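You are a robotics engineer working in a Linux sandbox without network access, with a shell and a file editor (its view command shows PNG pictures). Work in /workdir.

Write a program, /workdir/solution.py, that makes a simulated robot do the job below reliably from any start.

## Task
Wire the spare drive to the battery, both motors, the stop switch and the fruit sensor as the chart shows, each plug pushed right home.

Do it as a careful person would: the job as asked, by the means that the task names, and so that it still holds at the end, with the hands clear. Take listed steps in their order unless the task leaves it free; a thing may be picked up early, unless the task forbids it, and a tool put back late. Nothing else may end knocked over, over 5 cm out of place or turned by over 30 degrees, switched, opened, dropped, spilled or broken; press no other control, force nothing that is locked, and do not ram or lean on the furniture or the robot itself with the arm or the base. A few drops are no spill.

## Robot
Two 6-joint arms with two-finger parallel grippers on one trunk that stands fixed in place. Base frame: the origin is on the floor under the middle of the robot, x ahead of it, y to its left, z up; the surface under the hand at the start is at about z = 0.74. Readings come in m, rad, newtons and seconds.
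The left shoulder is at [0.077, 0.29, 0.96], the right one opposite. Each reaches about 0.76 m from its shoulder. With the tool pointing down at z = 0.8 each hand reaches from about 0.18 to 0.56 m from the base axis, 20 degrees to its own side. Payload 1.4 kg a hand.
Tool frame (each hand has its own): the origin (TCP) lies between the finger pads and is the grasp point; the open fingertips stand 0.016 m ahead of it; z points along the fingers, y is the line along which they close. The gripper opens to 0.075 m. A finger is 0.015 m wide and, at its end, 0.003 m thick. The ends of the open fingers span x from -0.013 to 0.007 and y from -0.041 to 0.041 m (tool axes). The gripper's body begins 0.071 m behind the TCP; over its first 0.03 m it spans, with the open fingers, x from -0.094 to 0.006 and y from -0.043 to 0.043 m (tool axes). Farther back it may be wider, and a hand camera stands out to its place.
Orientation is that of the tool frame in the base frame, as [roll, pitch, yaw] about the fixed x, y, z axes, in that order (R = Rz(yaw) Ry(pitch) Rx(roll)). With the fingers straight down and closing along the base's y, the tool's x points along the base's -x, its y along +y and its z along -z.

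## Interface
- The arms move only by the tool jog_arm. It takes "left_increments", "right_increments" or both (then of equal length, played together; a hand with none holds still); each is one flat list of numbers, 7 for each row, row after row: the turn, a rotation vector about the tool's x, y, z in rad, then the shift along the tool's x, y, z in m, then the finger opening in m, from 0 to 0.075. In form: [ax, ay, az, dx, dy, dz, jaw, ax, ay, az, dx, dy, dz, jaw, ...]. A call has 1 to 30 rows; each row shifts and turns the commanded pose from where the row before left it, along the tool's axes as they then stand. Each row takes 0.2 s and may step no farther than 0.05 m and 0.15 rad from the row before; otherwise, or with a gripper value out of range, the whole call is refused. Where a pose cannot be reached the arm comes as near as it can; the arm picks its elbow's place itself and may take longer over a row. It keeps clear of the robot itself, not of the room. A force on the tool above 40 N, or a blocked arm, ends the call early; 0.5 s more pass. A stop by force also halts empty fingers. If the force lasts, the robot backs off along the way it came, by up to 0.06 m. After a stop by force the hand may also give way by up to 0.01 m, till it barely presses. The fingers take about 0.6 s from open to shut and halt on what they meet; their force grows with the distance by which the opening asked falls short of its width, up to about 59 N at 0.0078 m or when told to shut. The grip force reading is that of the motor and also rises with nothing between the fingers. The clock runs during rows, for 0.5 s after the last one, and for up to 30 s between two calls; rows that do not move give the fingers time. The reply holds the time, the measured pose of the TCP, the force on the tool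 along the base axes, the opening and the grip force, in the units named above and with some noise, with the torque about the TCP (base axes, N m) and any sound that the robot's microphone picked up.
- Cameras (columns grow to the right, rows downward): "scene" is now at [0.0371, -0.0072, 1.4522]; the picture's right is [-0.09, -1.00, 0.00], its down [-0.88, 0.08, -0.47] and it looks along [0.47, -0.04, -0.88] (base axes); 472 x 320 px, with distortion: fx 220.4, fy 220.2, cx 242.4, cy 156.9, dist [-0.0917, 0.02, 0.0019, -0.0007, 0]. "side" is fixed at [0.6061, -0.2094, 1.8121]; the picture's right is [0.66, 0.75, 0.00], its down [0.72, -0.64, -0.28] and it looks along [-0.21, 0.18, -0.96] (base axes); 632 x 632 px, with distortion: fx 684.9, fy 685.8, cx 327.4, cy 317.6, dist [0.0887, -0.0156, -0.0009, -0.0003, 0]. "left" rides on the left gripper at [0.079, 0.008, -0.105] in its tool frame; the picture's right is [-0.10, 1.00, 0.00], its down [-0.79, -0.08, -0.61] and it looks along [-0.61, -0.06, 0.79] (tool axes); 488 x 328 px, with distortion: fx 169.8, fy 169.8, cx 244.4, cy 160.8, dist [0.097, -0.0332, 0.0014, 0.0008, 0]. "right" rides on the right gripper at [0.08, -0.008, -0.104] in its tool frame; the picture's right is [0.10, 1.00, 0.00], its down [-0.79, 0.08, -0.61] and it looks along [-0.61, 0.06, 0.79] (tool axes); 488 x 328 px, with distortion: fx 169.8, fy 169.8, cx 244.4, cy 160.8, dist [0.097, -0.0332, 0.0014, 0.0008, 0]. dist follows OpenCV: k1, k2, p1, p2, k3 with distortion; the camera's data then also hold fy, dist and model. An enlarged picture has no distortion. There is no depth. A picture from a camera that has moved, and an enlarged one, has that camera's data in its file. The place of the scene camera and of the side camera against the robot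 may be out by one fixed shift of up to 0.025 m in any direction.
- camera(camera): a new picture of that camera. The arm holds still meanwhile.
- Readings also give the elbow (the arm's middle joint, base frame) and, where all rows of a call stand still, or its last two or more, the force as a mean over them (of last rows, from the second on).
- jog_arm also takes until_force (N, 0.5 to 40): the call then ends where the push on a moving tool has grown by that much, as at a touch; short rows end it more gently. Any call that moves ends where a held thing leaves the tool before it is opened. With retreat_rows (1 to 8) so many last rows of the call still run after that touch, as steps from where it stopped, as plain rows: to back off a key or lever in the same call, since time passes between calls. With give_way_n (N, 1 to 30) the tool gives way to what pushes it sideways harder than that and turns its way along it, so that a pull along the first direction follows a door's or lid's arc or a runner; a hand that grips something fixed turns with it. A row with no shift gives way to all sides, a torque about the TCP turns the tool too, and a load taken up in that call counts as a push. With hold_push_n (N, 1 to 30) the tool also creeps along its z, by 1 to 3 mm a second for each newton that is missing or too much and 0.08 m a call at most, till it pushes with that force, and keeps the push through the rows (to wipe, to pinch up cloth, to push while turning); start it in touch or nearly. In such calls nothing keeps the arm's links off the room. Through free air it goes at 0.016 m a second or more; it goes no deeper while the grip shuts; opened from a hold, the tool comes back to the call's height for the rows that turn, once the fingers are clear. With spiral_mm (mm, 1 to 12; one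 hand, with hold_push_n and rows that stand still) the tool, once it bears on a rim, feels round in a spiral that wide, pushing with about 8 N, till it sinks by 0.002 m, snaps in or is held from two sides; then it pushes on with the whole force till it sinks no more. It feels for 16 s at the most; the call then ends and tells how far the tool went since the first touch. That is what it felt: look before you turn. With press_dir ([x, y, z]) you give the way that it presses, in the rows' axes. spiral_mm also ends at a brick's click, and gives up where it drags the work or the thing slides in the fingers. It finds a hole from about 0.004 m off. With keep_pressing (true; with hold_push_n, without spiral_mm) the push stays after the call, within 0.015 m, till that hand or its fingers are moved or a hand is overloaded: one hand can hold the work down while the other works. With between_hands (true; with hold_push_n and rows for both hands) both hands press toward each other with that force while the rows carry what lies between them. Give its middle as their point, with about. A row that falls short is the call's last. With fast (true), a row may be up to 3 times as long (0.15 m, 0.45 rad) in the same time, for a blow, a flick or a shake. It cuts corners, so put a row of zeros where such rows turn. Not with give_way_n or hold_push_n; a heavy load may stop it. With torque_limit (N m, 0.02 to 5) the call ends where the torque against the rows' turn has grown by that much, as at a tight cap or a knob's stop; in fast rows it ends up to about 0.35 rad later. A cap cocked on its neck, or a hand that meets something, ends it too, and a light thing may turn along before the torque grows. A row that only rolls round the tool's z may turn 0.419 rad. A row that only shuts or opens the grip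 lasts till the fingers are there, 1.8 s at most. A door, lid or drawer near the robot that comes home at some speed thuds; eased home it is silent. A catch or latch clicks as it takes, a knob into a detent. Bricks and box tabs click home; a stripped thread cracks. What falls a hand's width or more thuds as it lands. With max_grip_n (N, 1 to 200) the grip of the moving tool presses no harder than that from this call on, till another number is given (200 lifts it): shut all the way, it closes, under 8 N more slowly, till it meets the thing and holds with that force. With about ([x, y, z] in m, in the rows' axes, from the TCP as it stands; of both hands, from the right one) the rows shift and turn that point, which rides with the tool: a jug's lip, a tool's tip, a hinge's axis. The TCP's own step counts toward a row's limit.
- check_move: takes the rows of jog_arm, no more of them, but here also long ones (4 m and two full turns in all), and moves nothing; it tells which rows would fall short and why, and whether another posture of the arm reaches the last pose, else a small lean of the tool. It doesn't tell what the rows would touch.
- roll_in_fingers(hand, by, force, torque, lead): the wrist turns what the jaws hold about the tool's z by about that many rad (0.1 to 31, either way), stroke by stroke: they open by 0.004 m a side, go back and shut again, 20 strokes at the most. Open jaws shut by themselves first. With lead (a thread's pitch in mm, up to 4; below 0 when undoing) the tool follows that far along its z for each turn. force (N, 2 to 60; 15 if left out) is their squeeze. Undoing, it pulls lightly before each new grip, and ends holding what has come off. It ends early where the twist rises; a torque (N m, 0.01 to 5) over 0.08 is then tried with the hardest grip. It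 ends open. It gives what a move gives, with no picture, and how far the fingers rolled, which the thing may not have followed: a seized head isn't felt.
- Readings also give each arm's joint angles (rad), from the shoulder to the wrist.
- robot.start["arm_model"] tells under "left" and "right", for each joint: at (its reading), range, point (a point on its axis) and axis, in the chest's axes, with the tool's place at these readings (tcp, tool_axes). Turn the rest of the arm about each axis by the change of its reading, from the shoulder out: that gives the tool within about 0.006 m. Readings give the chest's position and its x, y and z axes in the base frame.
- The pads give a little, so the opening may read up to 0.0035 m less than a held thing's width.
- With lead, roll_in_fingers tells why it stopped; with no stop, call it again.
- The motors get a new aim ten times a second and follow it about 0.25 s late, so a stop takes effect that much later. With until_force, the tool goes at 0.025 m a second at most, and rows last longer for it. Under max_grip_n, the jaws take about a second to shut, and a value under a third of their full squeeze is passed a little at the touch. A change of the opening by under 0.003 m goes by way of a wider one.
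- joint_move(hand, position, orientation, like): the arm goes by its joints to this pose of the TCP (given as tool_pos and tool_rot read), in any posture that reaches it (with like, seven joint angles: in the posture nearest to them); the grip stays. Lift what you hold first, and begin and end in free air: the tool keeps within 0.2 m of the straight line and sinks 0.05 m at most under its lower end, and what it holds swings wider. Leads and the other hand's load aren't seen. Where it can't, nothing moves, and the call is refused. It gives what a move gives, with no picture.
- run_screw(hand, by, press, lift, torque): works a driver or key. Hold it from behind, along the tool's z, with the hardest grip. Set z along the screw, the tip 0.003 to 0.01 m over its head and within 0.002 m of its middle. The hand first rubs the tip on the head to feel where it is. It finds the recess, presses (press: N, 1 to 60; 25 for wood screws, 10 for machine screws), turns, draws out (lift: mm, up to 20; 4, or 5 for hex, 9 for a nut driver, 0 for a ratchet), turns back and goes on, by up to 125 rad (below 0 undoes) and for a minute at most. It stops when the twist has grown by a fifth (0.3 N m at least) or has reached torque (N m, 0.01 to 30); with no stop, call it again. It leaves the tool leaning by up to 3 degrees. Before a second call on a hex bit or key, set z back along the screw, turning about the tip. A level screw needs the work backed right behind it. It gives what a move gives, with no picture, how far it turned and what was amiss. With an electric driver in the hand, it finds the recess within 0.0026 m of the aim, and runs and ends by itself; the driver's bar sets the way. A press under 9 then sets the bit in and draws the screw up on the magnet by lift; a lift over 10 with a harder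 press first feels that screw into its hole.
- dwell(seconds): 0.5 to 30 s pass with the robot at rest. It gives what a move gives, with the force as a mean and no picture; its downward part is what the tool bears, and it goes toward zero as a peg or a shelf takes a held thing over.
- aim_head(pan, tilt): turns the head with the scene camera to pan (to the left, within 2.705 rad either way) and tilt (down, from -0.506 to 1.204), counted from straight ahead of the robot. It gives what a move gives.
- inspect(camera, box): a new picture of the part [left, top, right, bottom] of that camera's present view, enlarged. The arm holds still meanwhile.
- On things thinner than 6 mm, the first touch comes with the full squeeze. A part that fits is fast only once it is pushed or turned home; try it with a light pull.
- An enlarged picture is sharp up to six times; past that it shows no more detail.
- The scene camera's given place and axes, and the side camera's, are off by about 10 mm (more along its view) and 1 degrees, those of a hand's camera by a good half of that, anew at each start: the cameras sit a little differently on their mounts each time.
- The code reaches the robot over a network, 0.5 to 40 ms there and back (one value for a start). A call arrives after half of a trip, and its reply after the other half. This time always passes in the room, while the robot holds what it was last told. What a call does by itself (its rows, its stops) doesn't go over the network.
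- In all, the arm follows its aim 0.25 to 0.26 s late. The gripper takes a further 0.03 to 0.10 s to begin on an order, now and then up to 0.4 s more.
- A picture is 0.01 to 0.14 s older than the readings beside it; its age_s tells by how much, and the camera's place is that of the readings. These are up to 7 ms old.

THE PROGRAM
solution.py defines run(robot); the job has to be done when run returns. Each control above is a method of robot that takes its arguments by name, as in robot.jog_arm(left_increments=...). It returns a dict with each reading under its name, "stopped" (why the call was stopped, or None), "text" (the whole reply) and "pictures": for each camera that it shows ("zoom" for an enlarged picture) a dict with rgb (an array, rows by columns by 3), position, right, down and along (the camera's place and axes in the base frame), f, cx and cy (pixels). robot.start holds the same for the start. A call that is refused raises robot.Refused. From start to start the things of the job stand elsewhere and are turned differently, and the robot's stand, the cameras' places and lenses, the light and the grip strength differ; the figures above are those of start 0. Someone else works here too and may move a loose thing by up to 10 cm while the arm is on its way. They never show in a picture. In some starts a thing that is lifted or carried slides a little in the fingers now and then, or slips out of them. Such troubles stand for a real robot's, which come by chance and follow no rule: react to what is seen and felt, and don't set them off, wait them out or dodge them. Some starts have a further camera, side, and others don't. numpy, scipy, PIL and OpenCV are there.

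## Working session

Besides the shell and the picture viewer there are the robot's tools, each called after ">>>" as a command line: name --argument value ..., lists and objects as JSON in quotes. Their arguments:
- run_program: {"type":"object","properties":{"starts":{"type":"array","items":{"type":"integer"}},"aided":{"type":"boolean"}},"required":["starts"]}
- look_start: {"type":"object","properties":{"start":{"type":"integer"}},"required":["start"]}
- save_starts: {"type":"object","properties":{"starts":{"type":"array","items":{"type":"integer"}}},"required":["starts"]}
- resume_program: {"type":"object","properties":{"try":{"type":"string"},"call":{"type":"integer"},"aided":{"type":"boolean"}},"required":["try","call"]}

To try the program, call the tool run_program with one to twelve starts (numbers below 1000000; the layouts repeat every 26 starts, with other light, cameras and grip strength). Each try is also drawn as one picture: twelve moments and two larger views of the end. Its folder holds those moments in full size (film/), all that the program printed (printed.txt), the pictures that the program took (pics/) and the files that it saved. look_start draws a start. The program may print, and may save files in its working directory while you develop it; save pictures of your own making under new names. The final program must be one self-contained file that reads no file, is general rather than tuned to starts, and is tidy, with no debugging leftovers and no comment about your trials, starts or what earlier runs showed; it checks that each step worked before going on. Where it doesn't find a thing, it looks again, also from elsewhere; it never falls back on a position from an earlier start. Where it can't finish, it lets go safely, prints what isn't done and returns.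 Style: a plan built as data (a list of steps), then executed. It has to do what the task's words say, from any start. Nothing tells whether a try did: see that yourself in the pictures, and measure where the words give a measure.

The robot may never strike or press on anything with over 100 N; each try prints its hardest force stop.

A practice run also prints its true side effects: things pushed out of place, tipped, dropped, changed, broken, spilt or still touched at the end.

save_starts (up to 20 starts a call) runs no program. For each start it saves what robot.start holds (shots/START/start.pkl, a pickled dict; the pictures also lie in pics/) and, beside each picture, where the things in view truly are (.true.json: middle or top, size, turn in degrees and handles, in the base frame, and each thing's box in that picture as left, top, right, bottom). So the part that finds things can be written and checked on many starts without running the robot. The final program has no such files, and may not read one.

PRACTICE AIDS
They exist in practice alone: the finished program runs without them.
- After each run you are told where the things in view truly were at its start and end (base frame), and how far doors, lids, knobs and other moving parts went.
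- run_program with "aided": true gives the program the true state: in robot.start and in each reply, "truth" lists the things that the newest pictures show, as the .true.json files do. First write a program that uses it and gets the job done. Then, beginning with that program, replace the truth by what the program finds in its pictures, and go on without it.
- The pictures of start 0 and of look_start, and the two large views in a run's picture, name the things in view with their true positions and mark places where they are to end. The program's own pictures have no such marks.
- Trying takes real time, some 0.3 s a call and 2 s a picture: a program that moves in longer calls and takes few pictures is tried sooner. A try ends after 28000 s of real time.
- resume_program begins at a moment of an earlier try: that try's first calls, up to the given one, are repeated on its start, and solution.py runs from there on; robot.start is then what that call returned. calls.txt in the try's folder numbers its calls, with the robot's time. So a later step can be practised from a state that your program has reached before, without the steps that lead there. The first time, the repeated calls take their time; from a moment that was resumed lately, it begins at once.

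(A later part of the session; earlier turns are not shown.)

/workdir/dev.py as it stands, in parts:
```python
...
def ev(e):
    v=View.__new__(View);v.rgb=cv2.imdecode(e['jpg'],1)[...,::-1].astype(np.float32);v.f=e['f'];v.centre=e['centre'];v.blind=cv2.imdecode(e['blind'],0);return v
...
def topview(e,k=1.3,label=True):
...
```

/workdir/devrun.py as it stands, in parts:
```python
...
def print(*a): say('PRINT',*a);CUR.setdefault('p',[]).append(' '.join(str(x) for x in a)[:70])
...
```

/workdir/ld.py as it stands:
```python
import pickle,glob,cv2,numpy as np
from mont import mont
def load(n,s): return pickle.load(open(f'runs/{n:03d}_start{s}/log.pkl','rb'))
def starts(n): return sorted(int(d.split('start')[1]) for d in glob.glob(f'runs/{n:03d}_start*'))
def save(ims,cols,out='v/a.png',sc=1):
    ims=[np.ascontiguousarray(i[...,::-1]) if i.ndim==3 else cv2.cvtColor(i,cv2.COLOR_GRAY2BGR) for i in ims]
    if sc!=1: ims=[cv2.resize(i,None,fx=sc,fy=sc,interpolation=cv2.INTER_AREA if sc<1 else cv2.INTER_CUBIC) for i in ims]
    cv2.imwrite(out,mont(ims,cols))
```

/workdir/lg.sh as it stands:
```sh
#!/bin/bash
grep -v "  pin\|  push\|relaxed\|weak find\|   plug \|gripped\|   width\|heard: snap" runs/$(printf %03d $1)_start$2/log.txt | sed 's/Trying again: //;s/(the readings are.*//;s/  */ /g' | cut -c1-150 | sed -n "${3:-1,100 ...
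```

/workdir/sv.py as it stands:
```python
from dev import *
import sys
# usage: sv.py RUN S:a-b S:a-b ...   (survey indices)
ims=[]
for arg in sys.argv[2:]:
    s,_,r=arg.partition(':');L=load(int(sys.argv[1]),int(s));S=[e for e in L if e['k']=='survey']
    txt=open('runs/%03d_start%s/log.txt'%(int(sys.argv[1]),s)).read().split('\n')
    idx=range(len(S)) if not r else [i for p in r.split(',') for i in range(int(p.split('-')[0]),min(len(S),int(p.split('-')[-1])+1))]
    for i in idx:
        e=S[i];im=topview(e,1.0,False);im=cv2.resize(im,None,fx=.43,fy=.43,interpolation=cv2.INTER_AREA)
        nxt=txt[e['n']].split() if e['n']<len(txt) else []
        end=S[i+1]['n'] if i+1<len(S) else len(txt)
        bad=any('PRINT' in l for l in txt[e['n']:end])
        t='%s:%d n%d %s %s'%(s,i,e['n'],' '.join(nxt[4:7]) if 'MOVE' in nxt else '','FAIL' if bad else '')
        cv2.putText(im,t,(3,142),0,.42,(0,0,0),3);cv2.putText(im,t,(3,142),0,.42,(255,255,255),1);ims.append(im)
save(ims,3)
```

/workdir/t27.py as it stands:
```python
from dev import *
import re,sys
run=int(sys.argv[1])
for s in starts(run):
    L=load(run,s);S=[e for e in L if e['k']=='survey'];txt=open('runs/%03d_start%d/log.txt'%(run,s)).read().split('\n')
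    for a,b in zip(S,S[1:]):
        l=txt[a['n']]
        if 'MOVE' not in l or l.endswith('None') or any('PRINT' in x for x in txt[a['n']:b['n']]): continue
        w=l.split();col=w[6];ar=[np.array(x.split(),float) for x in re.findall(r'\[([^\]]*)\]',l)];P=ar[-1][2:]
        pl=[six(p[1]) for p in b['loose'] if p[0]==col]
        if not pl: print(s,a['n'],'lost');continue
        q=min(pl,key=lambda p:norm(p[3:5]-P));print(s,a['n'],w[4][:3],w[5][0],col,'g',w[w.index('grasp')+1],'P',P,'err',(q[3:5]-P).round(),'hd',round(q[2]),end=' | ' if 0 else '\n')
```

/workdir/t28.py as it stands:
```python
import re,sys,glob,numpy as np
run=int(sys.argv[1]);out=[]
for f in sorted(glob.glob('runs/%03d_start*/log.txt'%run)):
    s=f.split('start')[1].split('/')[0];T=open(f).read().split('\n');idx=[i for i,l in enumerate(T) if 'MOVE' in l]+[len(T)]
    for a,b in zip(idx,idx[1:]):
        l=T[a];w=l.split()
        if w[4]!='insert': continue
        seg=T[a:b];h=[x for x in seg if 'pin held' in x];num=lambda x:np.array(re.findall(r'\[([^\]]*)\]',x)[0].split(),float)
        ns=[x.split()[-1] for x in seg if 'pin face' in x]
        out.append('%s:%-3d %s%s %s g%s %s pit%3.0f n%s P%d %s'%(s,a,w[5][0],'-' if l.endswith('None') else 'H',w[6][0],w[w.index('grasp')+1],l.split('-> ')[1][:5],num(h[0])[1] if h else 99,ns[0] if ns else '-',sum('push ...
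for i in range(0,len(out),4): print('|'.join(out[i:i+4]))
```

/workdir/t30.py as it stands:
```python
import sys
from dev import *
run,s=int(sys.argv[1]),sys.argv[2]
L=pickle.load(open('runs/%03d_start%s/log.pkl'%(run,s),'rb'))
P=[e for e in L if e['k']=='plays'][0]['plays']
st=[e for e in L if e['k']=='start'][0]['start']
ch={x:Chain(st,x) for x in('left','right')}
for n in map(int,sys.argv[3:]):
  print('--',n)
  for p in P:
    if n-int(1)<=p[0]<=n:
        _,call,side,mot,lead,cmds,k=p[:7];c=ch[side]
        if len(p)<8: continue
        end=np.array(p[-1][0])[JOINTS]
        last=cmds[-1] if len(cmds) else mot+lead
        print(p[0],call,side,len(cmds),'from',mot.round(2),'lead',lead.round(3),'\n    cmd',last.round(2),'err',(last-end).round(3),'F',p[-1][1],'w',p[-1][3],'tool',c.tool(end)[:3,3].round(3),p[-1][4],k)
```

>>> run_program --starts '[1,3,4,6,7,8,9,10]'

```text
start 1: the program ran to its end; ended at 712 s after 550 calls; force stops 0; side effects: none; picture: runs/025_start1/film.png
truly, at the start (base frame, m): red lead middle [0.313, 0.052, 0.743]; red plug middle [0.365, 0.278, 0.748], turned 89.0 degrees; red plug middle [0.261, -0.175, 0.748], turned 48.0 degrees; blue lead middle [0.363, -0.195, 0.743]; blue plug middle [0.374, 0.038, 0.748], turned 41.0 degrees; blue plug middle [0.352, -0.427, 0.748], turned 121.0 degrees; yellow lead middle [0.28, -0.224, 0.743]; yellow plug middle [0.289, 0.008, 0.748], turned 86.0 degrees; yellow plug middle [0.271, -0.457, 0.748], turned 110.0 degrees; white lead middle [0.372, -0.277, 0.743]; white plug middle [0.38, -0.044, 0.748], turned 80.0 degrees; white plug middle [0.363, -0.51, 0.748], turned 49.0 degrees; green lead middle [0.415, 0.084, 0.743]; green plug middle [0.418, 0.316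, 0.748], turned 64.0 degrees; green plug middle [0.413, -0.149, 0.748], turned 68.0 degrees
truly, at the end (base frame, m): red lead middle [0.359, 0.106, 0.758]; red plug middle [0.469, 0.22, 0.78], turned -90.0 degrees; red plug middle [0.469, 0.001, 0.78], turned 45.0 degrees; blue lead middle [0.369, -0.022, 0.76]; blue plug middle [0.469, 0.097, 0.78], turned -72.0 degrees; blue plug middle [0.469, -0.051, 0.78], turned 93.0 degrees; yellow lead middle [0.354, -0.198, 0.76]; yellow plug middle [0.469, -0.298, 0.78], turned 90.0 degrees; yellow plug middle [0.469, -0.101, 0.78], turned -76.0 degrees; white lead middle [0.359, -0.274, 0.763]; white plug middle [0.469, -0.395, 0.781], turned 90.0 degrees; white plug middle [0.469, -0.151, 0.78], turned 43.0 degrees; green lead middle [0.366, -0.341, 0.765]; green plug middle [0.469, -0.484, 0.781], turned 87.0 degrees; green plug middle [0.469, -0.201, 0.78], turned 57.0 degrees
moves RRbBBgYYWWGG cpu 45 calls 550 ['All ten plugs are home.']

start 3: the program ran to its end; ended at 716 s after 568 calls; force stops 0; side effects: none; picture: runs/025_start3/film.png
truly, at the start (base frame, m): red lead middle [0.402, 0.097, 0.743]; red plug middle [0.459, 0.323, 0.748], turned 145.0 degrees; red plug middle [0.339, -0.127, 0.748], turned 97.0 degrees; blue lead middle [0.451, -0.298, 0.743]; blue plug middle [0.452, -0.066, 0.748], turned 43.0 degrees; blue plug middle [0.451, -0.531, 0.748], turned 124.0 degrees; yellow lead middle [0.316, -0.228, 0.743]; yellow plug middle [0.326, 0.005, 0.748], turned 106.0 degrees; yellow plug middle [0.307, -0.46, 0.748], turned 142.0 degrees; white lead middle [0.415, -0.232, 0.743]; white plug middle [0.424, 0.001, 0.748], turned 94.0 degrees; white plug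 middle [0.407, -0.465, 0.748], turned 87.0 degrees; green lead middle [0.401, 0.033, 0.744]; green plug middle [0.393, 0.266, 0.748], turned 41.0 degrees; green plug middle [0.402, -0.2, 0.748], turned 120.0 degrees; wiring chart middle [0.697, -0.206, 0.873], turned -94.0 degrees
truly, at the end (base frame, m): red lead middle [0.358, 0.11, 0.759]; red plug middle [0.47, 0.22, 0.78], turned -90.0 degrees; red plug middle [0.469, 0.001, 0.78], turned 60.0 degrees; blue lead middle [0.356, -0.001, 0.762]; blue plug middle [0.469, 0.097, 0.78], turned -88.0 degrees; blue plug middle [0.469, -0.051, 0.78], turned -126.0 degrees; yellow lead middle [0.355, -0.197, 0.759]; yellow plug middle [0.47, -0.298, 0.78], turned 158.0 degrees; yellow plug middle [0.469, -0.101, 0.78], turned -59.0 degrees; white lead middle [0.359, -0.274, 0.762]; white plug middle [0.469, -0.395, 0.78], turned 90.0 degrees; white plug middle [0.47, -0.151, 0.78], turned 113.0 degrees; green lead middle [0.367, -0.34, 0.766]; green plug middle [0.469, -0.484, 0.781], turned 87.0 degrees; green plug middle [0.469, -0.2, 0.781], turned 50.0 degrees
moves RRbBBgYYWWGG cpu 42 calls 568 ['right arm falls short.', 'All ten plugs are home.']

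start 4: the program ran to its end; ended at 748 s after 592 calls; force stops 0; side effects: none; picture: runs/025_start4/film.png
truly, at the start (base frame, m): red lead middle [0.358, -0.034, 0.743]; red plug middle [0.398, 0.195, 0.748], turned 128.0 degrees; red plug middle [0.317, -0.263, 0.748], turned 44.0 degrees; blue lead middle [0.43, -0.154, 0.743]; blue plug middle [0.424, 0.078, 0.748], turned 45.0 degrees; blue plug middle [0.436, -0.387, 0.748], turned 125.0 degrees; yellow lead middle [0.348, -0.334, 0.743]; yellow plug middle [0.369, -0.102, 0.748], turned 104.0 degrees; yellow plug middle [0.326, -0.565, 0.748], turned 142.0 degrees; white lead middle [0.5, -0.27, 0.743]; white plug middle [0.497, -0.037, 0.748], turned 83.0 degrees; white plug middle [0.502, -0.502, 0.748], turned 52.0 degrees; green lead middle [0.511, 0.122, 0.743]; green plug middle [0.511, 0.355, 0.748], turned 64.0 degrees; green plug middle [0.51, -0.111, 0.748], turned 68.0 degrees
truly, at the end (base frame, m): red lead middle [0.408, 0.114, 0.758]; red plug middle [0.52, 0.22, 0.78], turned 105.0 degrees; red plug middle [0.519, 0.001, 0.78], turned 99.0 degrees; blue lead middle [0.416, -0.021, 0.761]; blue plug middle [0.519, 0.097, 0.78], turned -87.0 degrees; blue plug middle [0.518, -0.052, 0.78], turned -95.0 degrees; yellow lead middle [0.404, -0.197, 0.761]; yellow plug middle [0.519, -0.101, 0.78], turned 135.0 degrees; yellow plug middle [0.519, -0.298, 0.78], turned -90.0 degrees; white lead middle [0.409, -0.274, 0.764]; white plug middle [0.519, -0.395, 0.781], turned 90.0 degrees; white plug middle [0.519, -0.151, 0.78], turned -73.0 degrees; green lead middle [0.417, -0.34, 0.763]; green plug middle [0.519, -0.484, 0.78], turned 86.0 degrees; green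 plug middle [0.519, -0.201, 0.78], turned 58.0 degrees
moves RRbBBgYYWWGG cpu 44 calls 592 ['All ten plugs are home.']

start 6: the program ran to its end; ended at 766 s after 579 calls; force stops 0; side effects: none; picture: runs/025_start6/film.png
truly, at the start (base frame, m): red lead middle [0.487, 0.014, 0.744]; red plug middle [0.473, 0.246, 0.748], turned -126.0 degrees; red plug middle [0.499, -0.216, 0.748], turned -91.0 degrees; blue lead middle [0.48, -0.214, 0.744]; blue plug middle [0.452, 0.015, 0.75], turned 8.0 degrees; blue plug middle [0.477, -0.447, 0.748], turned 164.0 degrees; yellow lead middle [0.367, -0.191, 0.743]; yellow plug middle [0.36, 0.041, 0.748], turned 111.0 degrees; yellow plug middle [0.374, -0.424, 0.748], turned 149.0 degrees; white lead middle [0.422, -0.274, 0.743]; white plug middle [0.415, -0.041, 0.748], turned 84.0 degrees; white plug middle [0.428, -0.507, 0.748], turned 53.0 degrees; green lead middle [0.49, 0.131, 0.743]; green plug middle [0.512, 0.359, 0.748], turned -104.0 degrees; green plug middle [0.456, -0.097, 0.748], turned 86.0 degrees
truly, at the end (base frame, m): red lead middle [0.41, 0.15, 0.76]; red plug middle [0.519, 0.049, 0.78], turned 50.0 degrees; red plug middle [0.519, 0.27, 0.78], turned 90.0 degrees; blue lead middle [0.403, 0.058, 0.763]; blue plug middle [0.52, 0.148, 0.78], turned -90.0 degrees; blue plug middle [0.519, -0.001, 0.78], turned -96.0 degrees; yellow lead middle [0.404, -0.148, 0.76]; yellow plug middle [0.519, -0.051, 0.78], turned 93.0 degrees; yellow plug middle [0.519, -0.248, 0.78], turned -90.0 degrees; white lead middle [0.409, -0.224, 0.763]; white plug middle [0.519, -0.345, 0.781], turned 89.0 degrees; white plug middle [0.519, -0.101, 0.78], turned -89.0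 degrees; green lead middle [0.417, -0.29, 0.767]; green plug middle [0.519, -0.15, 0.781], turned -133.0 degrees; green plug middle [0.519, -0.435, 0.781], turned -91.0 degrees
moves RRbBBggYYWWGG cpu 45 calls 579 ['All ten plugs are home.']

start 7: the program ran to its end; ended at 660 s after 533 calls; force stops 0; side effects: none; picture: runs/025_start7/film.png
truly, at the start (base frame, m): red lead middle [0.341, 0.178, 0.743]; red plug middle [0.361, 0.41, 0.748], turned 78.0 degrees; red plug middle [0.334, -0.055, 0.748], turned 101.0 degrees; blue lead middle [0.499, -0.144, 0.743]; blue plug middle [0.486, 0.088, 0.748], turned 46.0 degrees; blue plug middle [0.512, -0.376, 0.748], turned 127.0 degrees; yellow lead middle [0.362, -0.082, 0.743]; yellow plug middle [0.363, 0.151, 0.748], turned 90.0 degrees; yellow plug middle [0.365, -0.315, 0.748], turned 106.0 degrees; white lead middle [0.403, -0.154, 0.743]; white plug middle [0.435, 0.076, 0.748], turned 72.0 degrees; white plug middle [0.382, -0.386, 0.748], turned 79.0 degrees; green lead middle [0.427, 0.141, 0.743]; green plug middle [0.467, 0.37, 0.748], turned -59.0 degrees; green plug middle [0.39, -0.087, 0.748], turned -121.0 degrees
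truly, at the end (base frame, m): red lead middle [0.409, 0.263, 0.759]; red plug middle [0.519, 0.37, 0.781], turned -130.0 degrees; red plug middle [0.519, 0.151, 0.78], turned -81.0 degrees; blue lead middle [0.401, 0.168, 0.761]; blue plug middle [0.519, 0.101, 0.78], turned 99.0 degrees; blue plug middle [0.519, 0.248, 0.781], turned 89.0 degrees; yellow lead middle [0.404, -0.047, 0.76]; yellow plug middle [0.52, -0.148, 0.78], turned 90.0 degrees; yellow plug middle [0.519, 0.05, 0.78], turned 16.0 degrees; white lead middle [0.409, -0.126, 0.762]; white plug middle [0.519, -0.245, 0.781], turned 90.0 degrees; white plug middle [0.519, -0.001, 0.78], turned -88.0 degrees; green lead middle [0.416, -0.193, 0.766]; green plug middle [0.519, -0.335, 0.781], turned 90.0 degrees; green plug middle [0.519, -0.051, 0.78], turned -36.0 degrees
moves RRBBgYYWWGG cpu 39 calls 533 ['All ten plugs are home.']

start 8: the program ran to its end; ended at 692 s after 537 calls; force stops 0; side effects: none; picture: runs/025_start8/film.png
truly, at the start (base frame, m): red lead middle [0.477, 0.11, 0.743]; red plug middle [0.487, 0.342, 0.748], turned 84.0 degrees; red plug middle [0.464, -0.123, 0.748], turned 70.0 degrees; blue lead middle [0.501, -0.228, 0.743]; blue plug middle [0.498, 0.005, 0.748], turned 44.0 degrees; blue plug middle [0.506, -0.461, 0.748], turned 125.0 degrees; yellow lead middle [0.35, -0.212, 0.743]; yellow plug middle [0.368, 0.02, 0.748], turned 105.0 degrees; yellow plug middle [0.333, -0.445, 0.748], turned 143.0 degrees; white lead middle [0.434, -0.211, 0.743]; white plug middle [0.429, 0.022, 0.748], turned -35.0 degrees; white plug middle [0.438, -0.443, 0.748], turned 97.0 degrees; green lead middle [0.437, 0.219, 0.747]; green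 plug middle [0.446, 0.452, 0.748], turned 126.0 degrees; green plug middle [0.412, -0.011, 0.751], turned -100.0 degrees
truly, at the end (base frame, m): red lead middle [0.406, 0.21, 0.761]; red plug middle [0.519, 0.101, 0.78], turned -77.0 degrees; red plug middle [0.519, 0.32, 0.78], turned 90.0 degrees; blue lead middle [0.401, 0.116, 0.761]; blue plug middle [0.519, 0.051, 0.78], turned 102.0 degrees; blue plug middle [0.519, 0.198, 0.78], turned 90.0 degrees; yellow lead middle [0.404, -0.098, 0.76]; yellow plug middle [0.519, -0.001, 0.78], turned -78.0 degrees; yellow plug middle [0.519, -0.198, 0.78], turned -90.0 degrees; white lead middle [0.409, -0.173, 0.762]; white plug middle [0.519, -0.295, 0.78], turned 90.0 degrees; white plug middle [0.519, -0.051, 0.78], turned 111.0 degrees; green lead middle [0.417, -0.242, 0.765]; green plug middle [0.519, -0.101, 0.78], turned 89.0 degrees; green plug middle [0.519, -0.385, 0.781], turned -91.0 degrees
moves RRBBggYYWWGG cpu 41 calls 537 ['All ten plugs are home.']

start 9: the program ran to its end; ended at 637 s after 479 calls; force stops 0; side effects: yellow lead a on the floor; yellow lead b on the floor; picture: runs/025_start9/film.png
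truly, at the start (base frame, m): red lead middle [0.282, 0.217, 0.743]; red plug middle [0.286, 0.45, 0.748], turned 88.0 degrees; red plug middle [0.281, -0.016, 0.748], turned 81.0 degrees; blue lead middle [0.423, -0.021, 0.745]; blue plug middle [0.416, 0.209, 0.748], turned -116.0 degrees; blue plug middle [0.422, -0.252, 0.748], turned -91.0 degrees; yellow lead middle [0.283, -0.121, 0.743]; yellow plug middle [0.262, 0.111, 0.748], turned 109.0 degrees; yellow plug middle [0.304, -0.352, 0.748], turned 127.0 degrees; white lead middle [0.385, -0.121, 0.743]; white plug middle [0.42, 0.106, 0.748], turned 132.0 degrees; white plug middle [0.404, -0.351, 0.748], turned 110.0 degrees; green lead middle [0.363, 0.132, 0.743]; green plug middle [0.384, 0.364, 0.748], turned -73.0 degrees; green plug middle [0.346, -0.1, 0.748], turned -60.0 degrees
truly, at the end (base frame, m): red lead middle [0.358, 0.257, 0.758]; red plug middle [0.469, 0.37, 0.78], turned -90.0 degrees; red plug middle [0.469, 0.151, 0.78], turned 66.0 degrees; blue lead middle [0.356, 0.16, 0.761]; blue plug middle [0.469, 0.248, 0.78], turned 89.0 degrees; blue plug middle [0.469, 0.099, 0.78], turned 86.0 degrees; yellow lead middle [0.421, 0.984, 0.005]; yellow plug middle [0.431, 1.2, 0.008], turned -44.0 degrees; yellow plug middle [0.378, 0.77, 0.008], turned -155.0 degrees; white lead middle [0.362, -0.128, 0.772]; white plug middle [0.469, -0.245, 0.781], turned 36.0 degrees; white plug middle [0.469, -0.001, 0.78], turned 93.0 degrees; green lead middle [0.367, -0.19, 0.762]; green plug middle [0.469, -0.051, 0.78], turned 96.0 degrees; green plug middle [0.47, -0.335, 0.78], turned -90.0 degrees
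moves RRBBBggWWGG cpu 38 calls 479 ['Trying again: stopped in row 3 (left hand): t', 'Not done: no plug is home in the Y port, Y mo']

start 10: the program ran to its end; ended at 662 s after 534 calls; force stops 0; side effects: none; picture: runs/025_start10/film.png
truly, at the start (base frame, m): red lead middle [0.381, 0.116, 0.743]; red plug middle [0.366, 0.348, 0.748], turned 139.0 degrees; red plug middle [0.395, -0.117, 0.748], turned 60.0 degrees; blue lead middle [0.489, -0.204, 0.743]; blue plug middle [0.501, 0.028, 0.748], turned 40.0 degrees; blue plug middle [0.479, -0.437, 0.748], turned 121.0 degrees; yellow lead middle [0.379, -0.302, 0.743]; yellow plug middle [0.345, -0.072, 0.748], turned 113.0 degrees; yellow plug middle [0.413, -0.533, 0.748], turned 118.0 degrees; white lead middle [0.409, -0.206, 0.744]; white plug middle [0.43, 0.026, 0.748], turned 84.0 degrees; white plug middle [0.37, -0.435, 0.748], turned -96.0 degrees; green lead middle [0.458, 0.157, 0.743]; green plug middle [0.453, 0.39, 0.748], turned 68.0 degrees; green plug middle [0.463, -0.075, 0.748], turned 68.0 degrees
truly, at the end (base frame, m): red lead middle [0.408, 0.158, 0.757]; red plug middle [0.519, 0.27, 0.78], turned -90.0 degrees; red plug middle [0.518, 0.05, 0.779], turned -115.0 degrees; blue lead middle [0.421, 0.024, 0.76]; blue plug middle [0.519, -0.001, 0.78], turned 110.0 degrees; blue plug middle [0.519, 0.147, 0.78], turned 94.0 degrees; yellow lead middle [0.404, -0.153, 0.761]; yellow plug middle [0.519, -0.051, 0.78], turned 118.0 degrees; yellow plug middle [0.519, -0.248, 0.78], turned 20.0 degrees; white lead middle [0.409, -0.224, 0.764]; white plug middle [0.519, -0.345, 0.781], turned 90.0 degrees; white plug middle [0.519, -0.1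, 0.78], turned 44.0 degrees; green lead middle [0.416, -0.292, 0.765]; green plug middle [0.519, -0.434, 0.781], turned 88.0 degrees; green plug middle [0.519, -0.151, 0.78], turned 90.0 degrees
moves RRBBgYYWWGG cpu 43 calls 534 ['All ten plugs are home.']
```

```bash
cd /workdir; ./lg.sh 25 9 1,30; python sv.py 25 9:2-5; grep -n "short\|reach" runs/025_start3/log.txt | cut -c1-220
```

```text
0 cal left 9 [ 0.4 -1.1 0.9 6.6 0.4 5.2 -0.1 0.8 0. ] [-3. 2.2 -0.2] [ 0.0038 -0.0516 0.0084 0.0025]
1 cal right 9 [-0.4 -0.8 0.4 -1.7 0. 4.8 -0.1 -0.1 -0.3] [-1.8 -1.6 -6.5] [-0.0052 -0.015 0.0143 -0.0033]
2 survey t=93 cpu=11 [] 10 
3 MOVE call 89 insert left red [ 2 -6 -91 -203 -66 8] cov [] grasp 0.0 -> POWER port [ -90 -140 120] [ 0 400 -120 520]
9 TEXT heard: thud, thud, thud
10 TEXT heard: thud, thud
11 aloft F [-1.4 -2.3 -3.1]
23 survey t=150 cpu=14 [-0.3] 7 MISSING
24 MOVE call 128 insert left red [ 0 -8 67 -121 453 7] cov [] grasp 0.0 -> battery [ 90 -130 360] None
41 survey t=192 cpu=16 [-0.4, -0.7] 6 MISSING
42 MOVE call 164 insert left blue [ 7 -11 -95 -63 -302 8] cov [] grasp 1.2 -> X port [ -90 -150 40] [ 0 -90 -120 480]
45 TEXT stopped in row 3 (left hand): the arm was blocked; the commanded pose is now the measured one
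46 PRINT stopped in row 3 (left hand): the arm was blocked; the commanded pose is now the measured one.
49 survey t=222 cpu=18 [-0.3, -0.6] {'X port'} 6 MISSING
50 MOVE call 184 insert left blue [ 6 -12 -96 -64 -302 8] cov [] grasp 1.9 -> X port [ -90 -150 40] [ 0 -90 -120 480]
56 aloft F [-2.4 -2.8 -2.7]
67 survey t=285 cpu=21 [-0.3, -0.8, -0.6] 5 MISSING
68 MOVE call 227 insert left blue [ -8 -9 78 -114 437 8] cov [14] grasp 0.0 -> X motor [ 75 -140 220] None
84 survey t=330 cpu=23 [-0.1, -0.2, -0.6, -0.5] 4 MISSING
85 MOVE call 265 lay_down right green [ 6 -9 -96 -138 -150 8] cov [-26 -24 -22 -20] grasp 2.5 -> None [ -90 -180 -440] [ 0 -150 -150 90]
91 aloft F [-1.2 -2.9 -5.4]
92 survey t=378 cpu=25 [-0.1, -0.0, -0.6, -0.4] 4 MISSING
93 MOVE call 292 lay_down right green [ -7 -9 83 -135 24 8] cov [] grasp 0.0 -> None [ -90 -110 -500] [ 0 -328 -100 30]
99 aloft F [-4.1 -3.3 -5.1]
100 survey t=426 cpu=27 [-0.1, -0.0, -0.3, -0.5] 4 MISSING
101 MOVE call 318 insert right white [ -6 -3 43 -173 -342 8] cov [] grasp 0.0 -> STOP port [ 90 -100 -60] [ 0 -308 -150 -460]
107 aloft F [-0.6 1.9 -2.8]
118 survey t=486 cpu=31 [-0.1, 0.1, -0.0, -0.3, -0.5] 3 MISSING
119 MOVE call 361 insert right white [ 0 -4 -95 -162 -380 8] cov [] grasp 0.0 -> stop switch [ -75 -140 -320] None
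136 survey t=532 cpu=33 [-0.1, 0.2, -0.0, -0.3, -0.4, -0.8] 2 MISSING
146:145    TEXT right hand out of reach, approached as far as the arm can: row 1 (row 1: the arm can't take that pose from this posture; short by 0.0 m and 0.052 rad)
147:146 PRINT Trying again: the right arm falls short.
```

View /workdir/v/a.png

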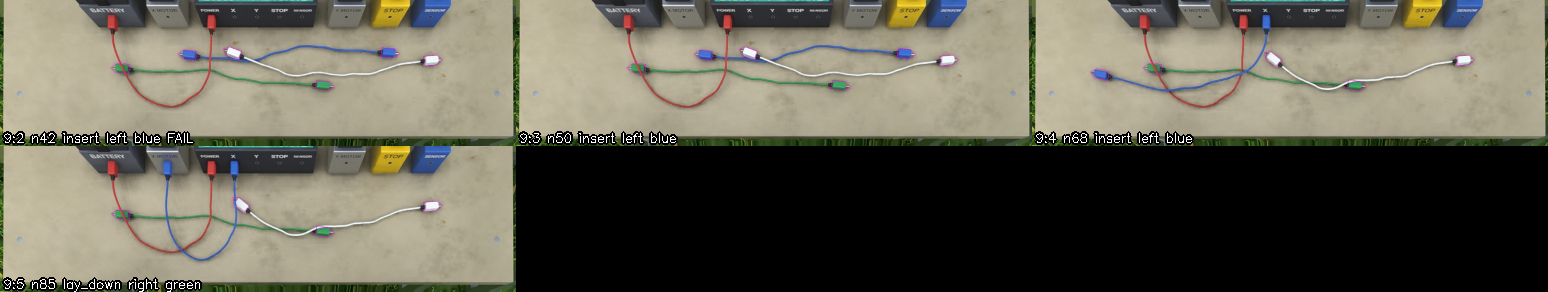

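```bash
cd /workdir && cat > t35.py <<'E'
from dev import *
import sys
L=load(int(sys.argv[1]),int(sys.argv[2]));S=[e for e in L if e['k']=='survey']
cv2.imwrite('v/a.png',np.vstack([topview(S[int(i)]) for i in sys.argv[3:]])[...,::-1])
E
python t35.py 25 9 0 1; ls runs/025_start9/film
```

```text
00_0s.png
01_29s.png
02_70s.png
03_101s.png
04_128s.png
05_168s.png
06_235s.png
07_285s.png
08_355s.png
09_405s.png
10_562s.png
11_637s.png
```

View /workdir/v/a.png

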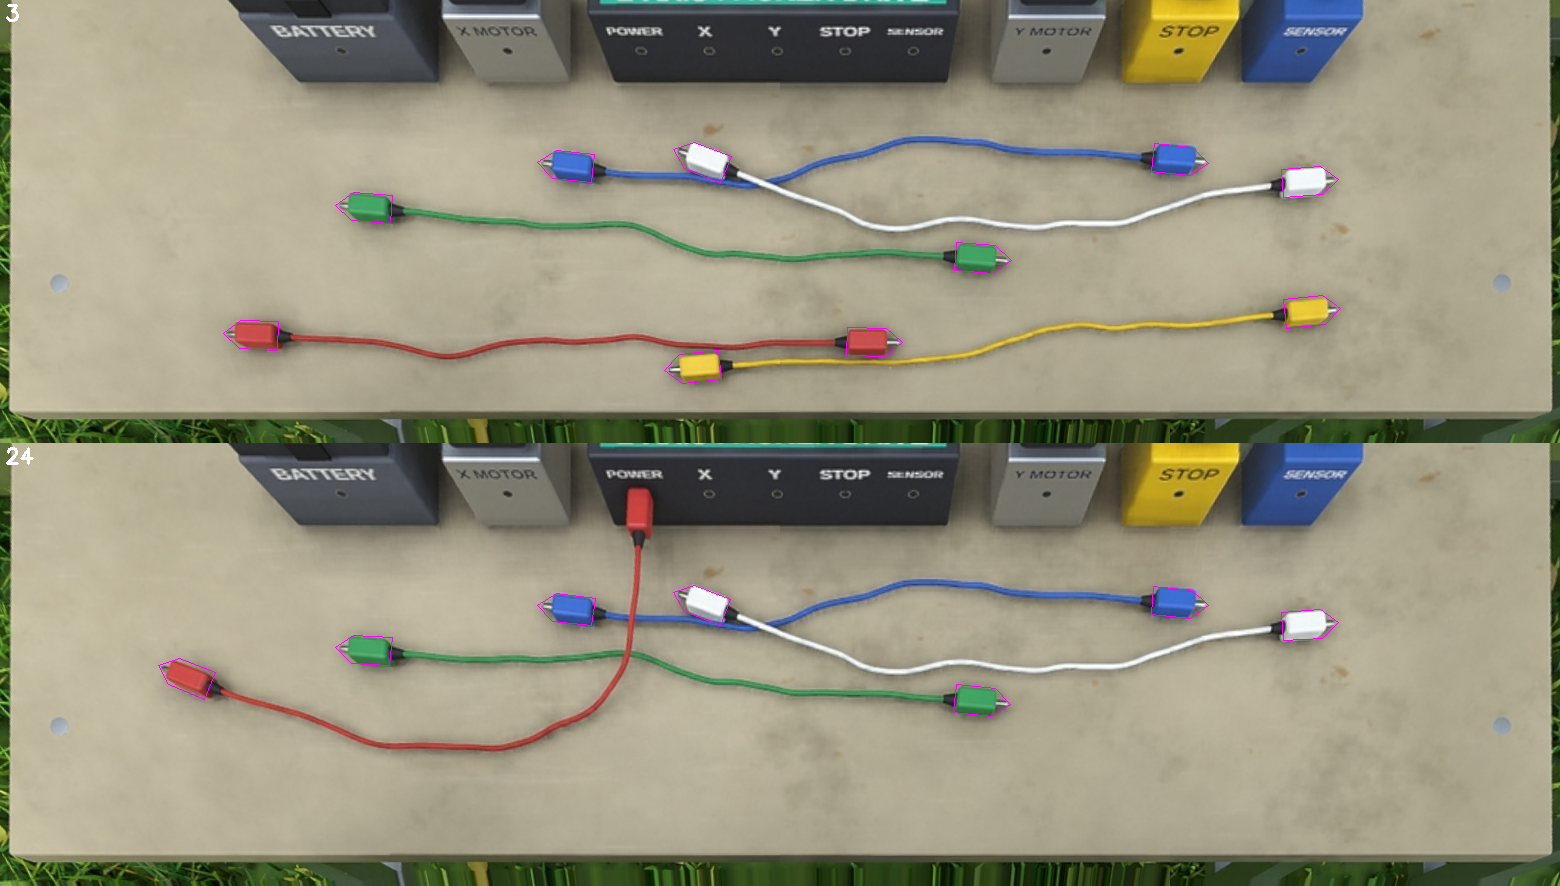

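```bash
cd /workdir && sed -n 4,14p runs/025_start9/log.txt | cut -c1-160; python - <<'E'
from dev import *
L=load(25,9);P=[e for e in L if e['k']=='plug'][:4]
ims=[cv2.resize(ev(e).rgb.astype(np.uint8),(488,328)) for e in P]
sn=[cv2.resize(cv2.imdecode(e['jpg'],1)[...,::-1],(488,328)) for e in L if e['k']=='snap'][:1]
f=cv2.imread('runs/025_start9/film/04_128s.png')[...,::-1];f=cv2.resize(f,(488,328))
cv2.imwrite('v/a.png',np.vstack([np.hstack(ims[:3]),np.hstack([ims[3],sn[0],f])])[...,::-1])
E
```

```text
3 MOVE call 89 insert left red [   2   -6  -91 -203  -66    8] cov [] grasp 0.0 -> POWER port [ -90 -140  120] [   0  400 -120  520]
4    plug [   0.6   -1.3  -89.9 -201.7  -69.2    7.8] tool z 83.8
5    plug [   0.1   -0.6  -90.  -202.2  -69.4    9.9] tool z 52.9
6    plug [   0.2   -1.   -89.8 -203.2  -70.     9.3] tool z 38.8
7    width 0.0154
8    gripped 0.0154 [-204.   -61.1   22.1]
9    TEXT heard: thud, thud, thud
10    TEXT heard: thud, thud
11    aloft F [-1.4 -2.3 -3.1]
12    pin held [-1.7 -0.5  0.7 -2.4 -0.4 -0.8]
13    pin face [-23.5   0.8   1.2] -> [-24.6   0.    0.7] 8
```

View /workdir/v/a.png

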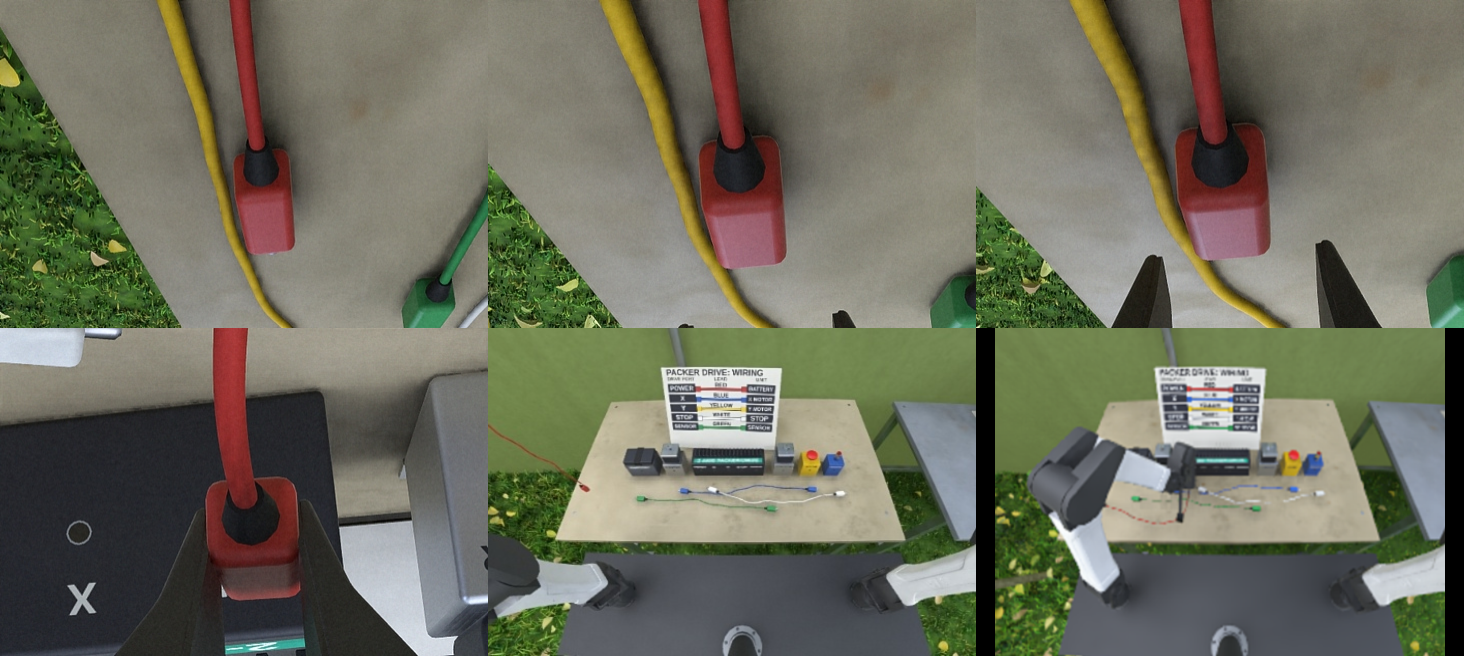

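```bash
cd /workdir && python - <<'E'
import glob,re,numpy as np
np.set_printoptions(precision=1,suppress=True,linewidth=170)
R=[];W=[]
for f in sorted(glob.glob('runs/02[25]_start*/log.txt')):
    g=None;w=[]
    for l in open(f):
        if 'MOVE' in l: g=float(re.search(r'grasp (\S+)',l).group(1));first=True
        if '   width' in l: w.append(int(round(float(l.split()[-1])*1e4)))
        if 'pin held' in l and first and '025' in f:
            first=False;R.append([g]+[float(x) for x in re.search(r'\[(.*)\]',l).group(1).split()])
    print(f[5:16],w)
R=np.array(R);P=R[R[:,0]==0]
print(len(P),P.mean(0),P.std(0),P.min(0),P.max(0))
print(R[R[:,0]>0])
E
python t28.py 25 | tail -5; grep -h "aloft F" runs/025_start*/log.txt | wc -l; python t27.py 25 | tail -45
```

```text
022_start0/ [147, 150, 150, 150, 150, 149, 150, 150, 150, 150, 149, 150, 150, 149, 150]
022_start1/ [150, 147, 150, 150, 154, 150, 150, 150, 154, 150, 150, 150, 150, 150, 150, 150, 150, 150]
022_start2/ [150, 150, 150, 150, 150, 150, 150, 150, 150, 150, 150, 150, 150]
022_start3/ [151, 151, 151, 151, 151, 149, 149, 151, 151, 151, 151, 151, 154, 149, 151, 151, 151, 151]
022_start4/ [150, 152, 152, 152, 149, 150, 0, 152, 150, 150, 150, 150, 150, 150, 150, 149, 150]
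022_start5/ [150, 150, 150, 150, 149, 150, 149, 150, 150, 150, 150, 150, 149, 150, 150]
022_start6/ [152, 152, 148, 152, 152, 152, 152, 148, 152, 152, 152]
022_start7/ [151, 151, 148, 151, 153, 153, 151, 153, 153, 150, 151, 151, 151, 153]
025_start1/ [150, 150, 150, 150, 150, 150, 147, 154, 150, 150, 150, 150]
025_start10 [150, 154, 149, 150, 150, 150, 149, 150, 150, 150, 150]
025_start3/ [151, 151, 158, 154, 149, 151, 151, 149, 151, 149, 151, 151]
025_start4/ [150, 150, 150, 152, 150, 157, 150, 150, 150, 150, 150, 150]
025_start6/ [152, 152, 152, 152, 152, 148, 152, 148, 152, 152, 152, 152, 152]
025_start7/ [151, 151, 151, 151, 151, 153, 153, 151, 153, 151, 151]
025_start8/ [152, 152, 152, 152, 152, 150, 152, 150, 152, 150, 150, 152]
025_start9/ [154, 152, 152, 150, 152, 152, 152, 152, 152, 152]
66 [ 0.  -0.2 -0.2 -0.3  0.1  0.2 -0.8] [0.  1.1 0.8 1.  1.1 0.5 1.2] [ 0.  -2.6 -2.6 -3.  -3.  -0.9 -3.4] [0.  2.2 1.9 1.8 2.9 1.  2.6]
[[ 0.8  0.4  0.4 -1.1 -0.9  1.  -0.2]
 [ 2.7 -3.9  0.1  1.7 -0.1 -0.7  5.1]
 [ 2.4 -0.1 -0.6 -0.7  0.1  0.4  1.1]
 [ 0.8 -0.6 -0.   0.4 -0.2  0.2 -0.8]
 [ 1.9  1.3 -3.1 -0.5  0.5  0.4 -3.9]
 [ 0.8 -0.6 -0.   0.  -0.2 -0.4 -0.3]
 [ 2.7 -1.1  2.3  1.   0.8 -0.4 -1.2]
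 [ 2.7 -1.5  0.2 -0.1 -0.8 -0.1  0.8]
 [ 0.8  0.6 -2.1 -0.2  0.9  0.4 -1.2]
 [ 0.8 -0.1 -3.8  1.1  2.2 -0.3 -1.9]
 [ 2.7  1.5 -2.8 -0.2 -2.2  0.   1.6]
 [ 1.9 -1.7 -5.   1.2  1.1 -0.3 -1.6]]
8:3   lH r g0.8 POWER pit -4 n7 P2      |8:21  l- r g0.0 batte pit  0 n2 P2      |8:38  lH b g2.7 X por pit -3 n6 P2      |8:56  l- b g0.0 X mot pit -1 n4 P2      
8:89  rH y g0.0 Y por pit  0 n3 P3      |8:110 r- y g0.0 Y mot pit  0 n4 P2      |8:127 rH w g0.0 STOP  pit -0 n2 P2      |8:145 r- w g0.0 stop  pit -0 n3 P3      
8:164 rH g g0.0 SENSO pit  2 n1 P3      |8:184 r- g g0.0 fruit pit  0 n1 P3 F    |9:3   lH r g0.0 POWER pit -0 n8 P2      |9:24  l- r g0.0 batte pit  0 n2 P2      
9:42  lH b g1.2 X por pit 99 n- P0 F    |9:50  lH b g1.9 X por pit -5 n5 P2      |9:68  l- b g0.0 X mot pit -0 n4 P2      |9:101 rH w g0.0 STOP  pit -1 n4 P2      
9:119 r- w g0.0 stop  pit -0 n4 P2      |9:137 rH g g0.0 SENSO pit -1 n3 P2      |9:156 r- g g0.0 fruit pit  0 n2 P3 F    
54
3 38 lay l blue g 4.9 P [-120.  -10.] err [-26.  73.] hd -86
3 47 ins l blue g 0.0 P [-120.  480.] err [ 14. -79.] hd 59
3 82 lay r green g 1.5 P [-110.   50.] err [  2. -57.] hd 90
3 90 ins r yellow g 0.0 P [ -90. -440.] err [-21.  86.] hd -63
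3 168 ins r green g 0.0 P [-120. -520.] err [-18. 106.] hd -57
4 3 ins l red g 0.0 P [-120.  520.] err [  39. -141.] hd 40
4 42 lay r blue g 0.0 P [-150. -483.] err [  8. 106.] hd -69
4 50 ins l blue g 0.0 P [-120.  480.] err [  2. -90.] hd 61
4 89 lay r green g 4.2 P [-120.   50.] err [  2. -55.] hd 88
4 98 ins r yellow g 0.0 P [-100. -440.] err [ 9. 60.] hd -68
4 133 ins r white g 1.9 P [ -90. -480.] err [-14. 103.] hd -59
4 172 ins r green g 0.0 P [-110. -520.] err [-38.  72.] hd -72
6 3 ins l red g 0.8 P [-120.  520.] err [  9. -54.] hd 72
6 38 lay r blue g 0.0 P [-130. -566.] err [-30. 627.] hd 18
6 46 ins l blue g 2.7 P [-120.  480.] err [-45. -70.] hd 76
6 82 lay r green g 1.5 P [-80.  90.] err [-18.   8.] hd 91
6 90 lay r green g 0.0 P [-80.  10.] err [-46. -64.] hd 107
6 98 ins r yellow g 0.0 P [-150. -440.] err [12. 61.] hd -80
6 133 ins r white g 0.0 P [-120. -480.] err [-4. 45.] hd -78
6 173 ins r green g 0.0 P [-120. -520.] err [-28. 106.] hd -60
7 3 ins l red g 0.0 P [-120.  520.] err [ 14. -30.] hd 74
7 45 ins l blue g 2.7 P [-120.  480.] err [ -13. -117.] hd 64
7 84 lay r green g 2.5 P [-80.  10.] err [ 25. -66.] hd 83
7 92 ins r yellow g 0.8 P [ -80. -420.] err [-12.  88.] hd -72
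7 129 ins r white g 0.0 P [-140. -460.] err [-7. 25.] hd -84
7 164 ins r green g 0.0 P [-120. -500.] err [  3. 122.] hd -47
8 3 ins l red g 0.8 P [-120.  520.] err [ -0. -74.] hd 64
8 38 ins l blue g 2.7 P [-130.  480.] err [  4. -54.] hd 69
8 73 lay l green g 0.0 P [-130.  530.] err [ -26. -214.] hd 74
8 81 lay r green g 0.0 P [-140.   10.] err [ 12. -89.] hd 54
8 89 ins r yellow g 0.0 P [-130. -420.] err [-17.  41.] hd -88
8 127 ins r white g 0.0 P [-110. -480.] err [-10.  43.] hd -80
8 164 ins r green g 0.0 P [-120. -520.] err [19. 45.] hd -68
9 3 ins l red g 0.0 P [-120.  520.] err [ -1. -67.] hd 67
9 50 ins l blue g 1.9 P [-120.  480.] err [  6. -43.] hd 78
9 85 lay r green g 2.5 P [-150.   90.] err [ 15. -66.] hd 83
9 93 lay r green g 0.0 P [-100.   30.] err [-42. -65.] hd 101
9 101 ins r white g 0.0 P [-150. -460.] err [-12.  80.] hd -95
9 137 ins r green g 0.0 P [-150. -520.] err [-15.  53.] hd -84
10 3 ins l red g 0.0 P [-120.  520.] err [ -6. -37.] hd 75
10 38 ins l blue g 2.7 P [-120.  480.] err [ -19. -136.] hd 74
10 77 lay r green g 2.5 P [-80.  50.] err [-30. -56.] hd 94
10 85 ins r yellow g 0.0 P [-130. -440.] err [-7. 64.] hd -76
10 122 ins r white g 0.8 P [-140. -480.] err [-6. 44.] hd -83
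10 161 ins r green g 0.0 P [-120. -520.] err [-27.  87.] hd -68
```

```bash
cd /workdir && sed -n 43,57p runs/025_start9/log.txt | cut -c1-160; python t30.py 25 9 44 45 | cut -c1-220;  sed -n 140,148p runs/025_start3/log.txt | cut -c1-160; python t30.py 25 3 145 | cut -c1-220|tail -6
```

```text
42 MOVE call 164 insert left blue [   7  -11  -95  -63 -302    8] cov [] grasp 1.2 -> X port [ -90 -150   40] [   0  -90 -120  480]
43    plug [  -1.    -0.2  -95.   -62.  -307.8    8.7] tool z 80.7
44    plug [  -0.9   -0.1  -94.8  -60.6 -306.8   10.4] tool z 49.2
45    TEXT stopped in row 3 (left hand): the arm was blocked; the commanded pose is now the measured one
46 PRINT Trying again: stopped in row 3 (left hand): the arm was blocked; the commanded pose is now the measured one.
47     weak find 31 blue -0.00 0.00 False
48     weak find 32 blue -0.00 0.00 False
49 survey t=222 cpu=18 [-0.3, -0.6] {'X port'} 6 MISSING
50 MOVE call 184 insert left blue [   6  -12  -96  -64 -302    8] cov [] grasp 1.9 -> X port [ -90 -150   40] [   0  -90 -120  480]
51    plug [  -0.8   -0.2  -95.7  -63.7 -306.6    8.8] tool z 87.8
52    plug [  -0.7    0.2  -95.6  -63.7 -306.4   10. ] tool z 52.5
53    plug [  -0.6    0.   -95.6  -62.4 -305.3   11.3] tool z 38.3
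54    width 0.0152
55    gripped 0.0152 [ -62.9 -296.7   26.1]
56    aloft F [-2.4 -2.8 -2.7]
-- 44
43 164 left 36 from [-1.11  0.1   1.64  1.3   1.59 -0.83] lead [-0.008  0.02  -0.019  0.009 -0.009 -0.015] 
    cmd [ 1.01  1.12  0.88  0.32  1.27 -0.72] err [ 0.005  0.015 -0.005 -0.007 -0.014 -0.016] F [0.2, -0.3, 0.6] w 0.0249 tool [ 0.398 -0.268  0.848]  {}
44 167 left 2 from [ 1.01  1.1   0.88  0.33  1.28 -0.71] lead [ 0.004  0.017 -0.003 -0.013 -0.012 -0.015] 
    cmd [ 0.99  1.25  0.74  0.34  1.31 -0.73] err [-0.006  0.018 -0.032  0.015  0.011 -0.012] F [-5.2, 7.2, 0.6] w 0.0249 tool [ 0.409 -0.272  0.81 ]  {}
44 168 left 1 from [ 1.    1.23  0.77  0.33  1.3  -0.71] lead [-0.005  0.018 -0.021  0.015  0.011 -0.011] 
    cmd [ 0.99  1.21  0.74  0.34  1.28 -0.73] err [-0.004 -0.021 -0.021  0.01  -0.014 -0.01 ] F [2.4, -3.7, -1.1] w 0.0249 tool [ 0.411 -0.273  0.814]  {}
44 169 left 1 from [ 1.    1.23  0.76  0.33  1.3  -0.71] lead [-0.005 -0.022 -0.017  0.011 -0.016 -0.011] 
    cmd [ 0.99  1.21  0.74  0.31  1.28 -0.73] err [-0.005 -0.018 -0.02  -0.012 -0.009 -0.01 ] F [-1.6, 2.1, 0.0] w 0.0249 tool [ 0.411 -0.275  0.817]  {}
-- 45
44 167 left 2 from [ 1.01  1.1   0.88  0.33  1.28 -0.71] lead [ 0.004  0.017 -0.003 -0.013 -0.012 -0.015] 
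    cmd [ 0.99  1.25  0.74  0.34  1.31 -0.73] err [-0.006  0.018 -0.032  0.015  0.011 -0.012] F [-5.2, 7.2, 0.6] w 0.0249 tool [ 0.409 -0.272  0.81 ]  {}
44 168 left 1 from [ 1.    1.23  0.77  0.33  1.3  -0.71] lead [-0.005  0.018 -0.021  0.015  0.011 -0.011] 
    cmd [ 0.99  1.21  0.74  0.34  1.28 -0.73] err [-0.004 -0.021 -0.021  0.01  -0.014 -0.01 ] F [2.4, -3.7, -1.1] w 0.0249 tool [ 0.411 -0.273  0.814]  {}
44 169 left 1 from [ 1.    1.23  0.76  0.33  1.3  -0.71] lead [-0.005 -0.022 -0.017  0.011 -0.016 -0.011] 
    cmd [ 0.99  1.21  0.74  0.31  1.28 -0.73] err [-0.005 -0.018 -0.02  -0.012 -0.009 -0.01 ] F [-1.6, 2.1, 0.0] w 0.0249 tool [ 0.411 -0.275  0.817]  {}
45 171 left 1 from [ 0.99  1.23  0.76  0.32  1.29 -0.72] lead [-0.004 -0.018 -0.021 -0.014 -0.01  -0.01 ] 
    cmd [ 0.98  1.28  0.72  0.3   1.31 -0.73] err [-0.001  0.014 -0.013 -0.01   0.015 -0.013] F [-4.7, 6.0, 0.6] w 0.0249 tool [ 0.418 -0.274  0.804]  {}
45 172 left 1 from [ 0.99  1.27  0.73  0.31  1.29 -0.72] lead [-0.004  0.017 -0.014 -0.013  0.013 -0.013] 
    cmd [ 1.    1.24  0.74  0.33  1.31 -0.73] err [ 0.007 -0.03   0.022  0.007  0.005 -0.014] F [4.2, -5.2, -0.3] w 0.0249 tool [ 0.415 -0.274  0.801]  {}
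45 173 left 1 from [ 0.99  1.27  0.72  0.32  1.3  -0.72] lead [ 0.006 -0.028  0.02   0.012  0.01  -0.013] 
    cmd [ 1.    1.24  0.74  0.3   1.28 -0.73] err [ 0.007 -0.028 -0.    -0.012 -0.015 -0.013] F [2.0, -2.8, -0.9] w 0.0249 tool [ 0.412 -0.272  0.795]  {}
45 174 left 1 from [ 0.99  1.27  0.75  0.31  1.3  -0.72] lead [ 0.006 -0.028  0.008 -0.014 -0.013 -0.013] 
    cmd [ 1.    1.24  0.75  0.26  1.27 -0.73] err [ 0.007 -0.027  0.004 -0.024 -0.005 -0.014] F [-0.3, 0.0, -0.5] w 0.0249 tool [ 0.412 -0.278  0.8  ]  {}
139    pin [ 3.  -0.6  0.5] -> [2.5 0.3 0.3] F [-6.6 -0.6  0.3] 1
140    push [ 5.  -0.5 -0.6] 
141    pin [ 4.9 -0.5  0.2] -> [4.  0.3 0.3] F [-8.4 -0.5  1.1] 1
142    push [11  0  0] 14
143    TEXT heard: snap
144    relaxed [-3.8  0.3  2.1]
145    TEXT right hand out of reach, approached as far as the arm can: row 1 (row 1: the arm can't take that pose from this posture; short by 0.0 m and 0.052 ra
146 PRINT Trying again: the right arm falls short.
147 survey t=559 cpu=35 [-0.2, -0.1, -0.1, 0.3, -0.4, -0.1, -0.5]  3 
left_tool_pos: [0.1499, 0.5571, 1.0075]
left_tool_rot: [3.129, -0.058, -2.777]
left_ft_force: [-0.7, -0.7, -0.2]
left_mean force: [0.06, -0.33, -0.15]
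left_moment: [0.01, -0.04, 0.04]
le {}
```

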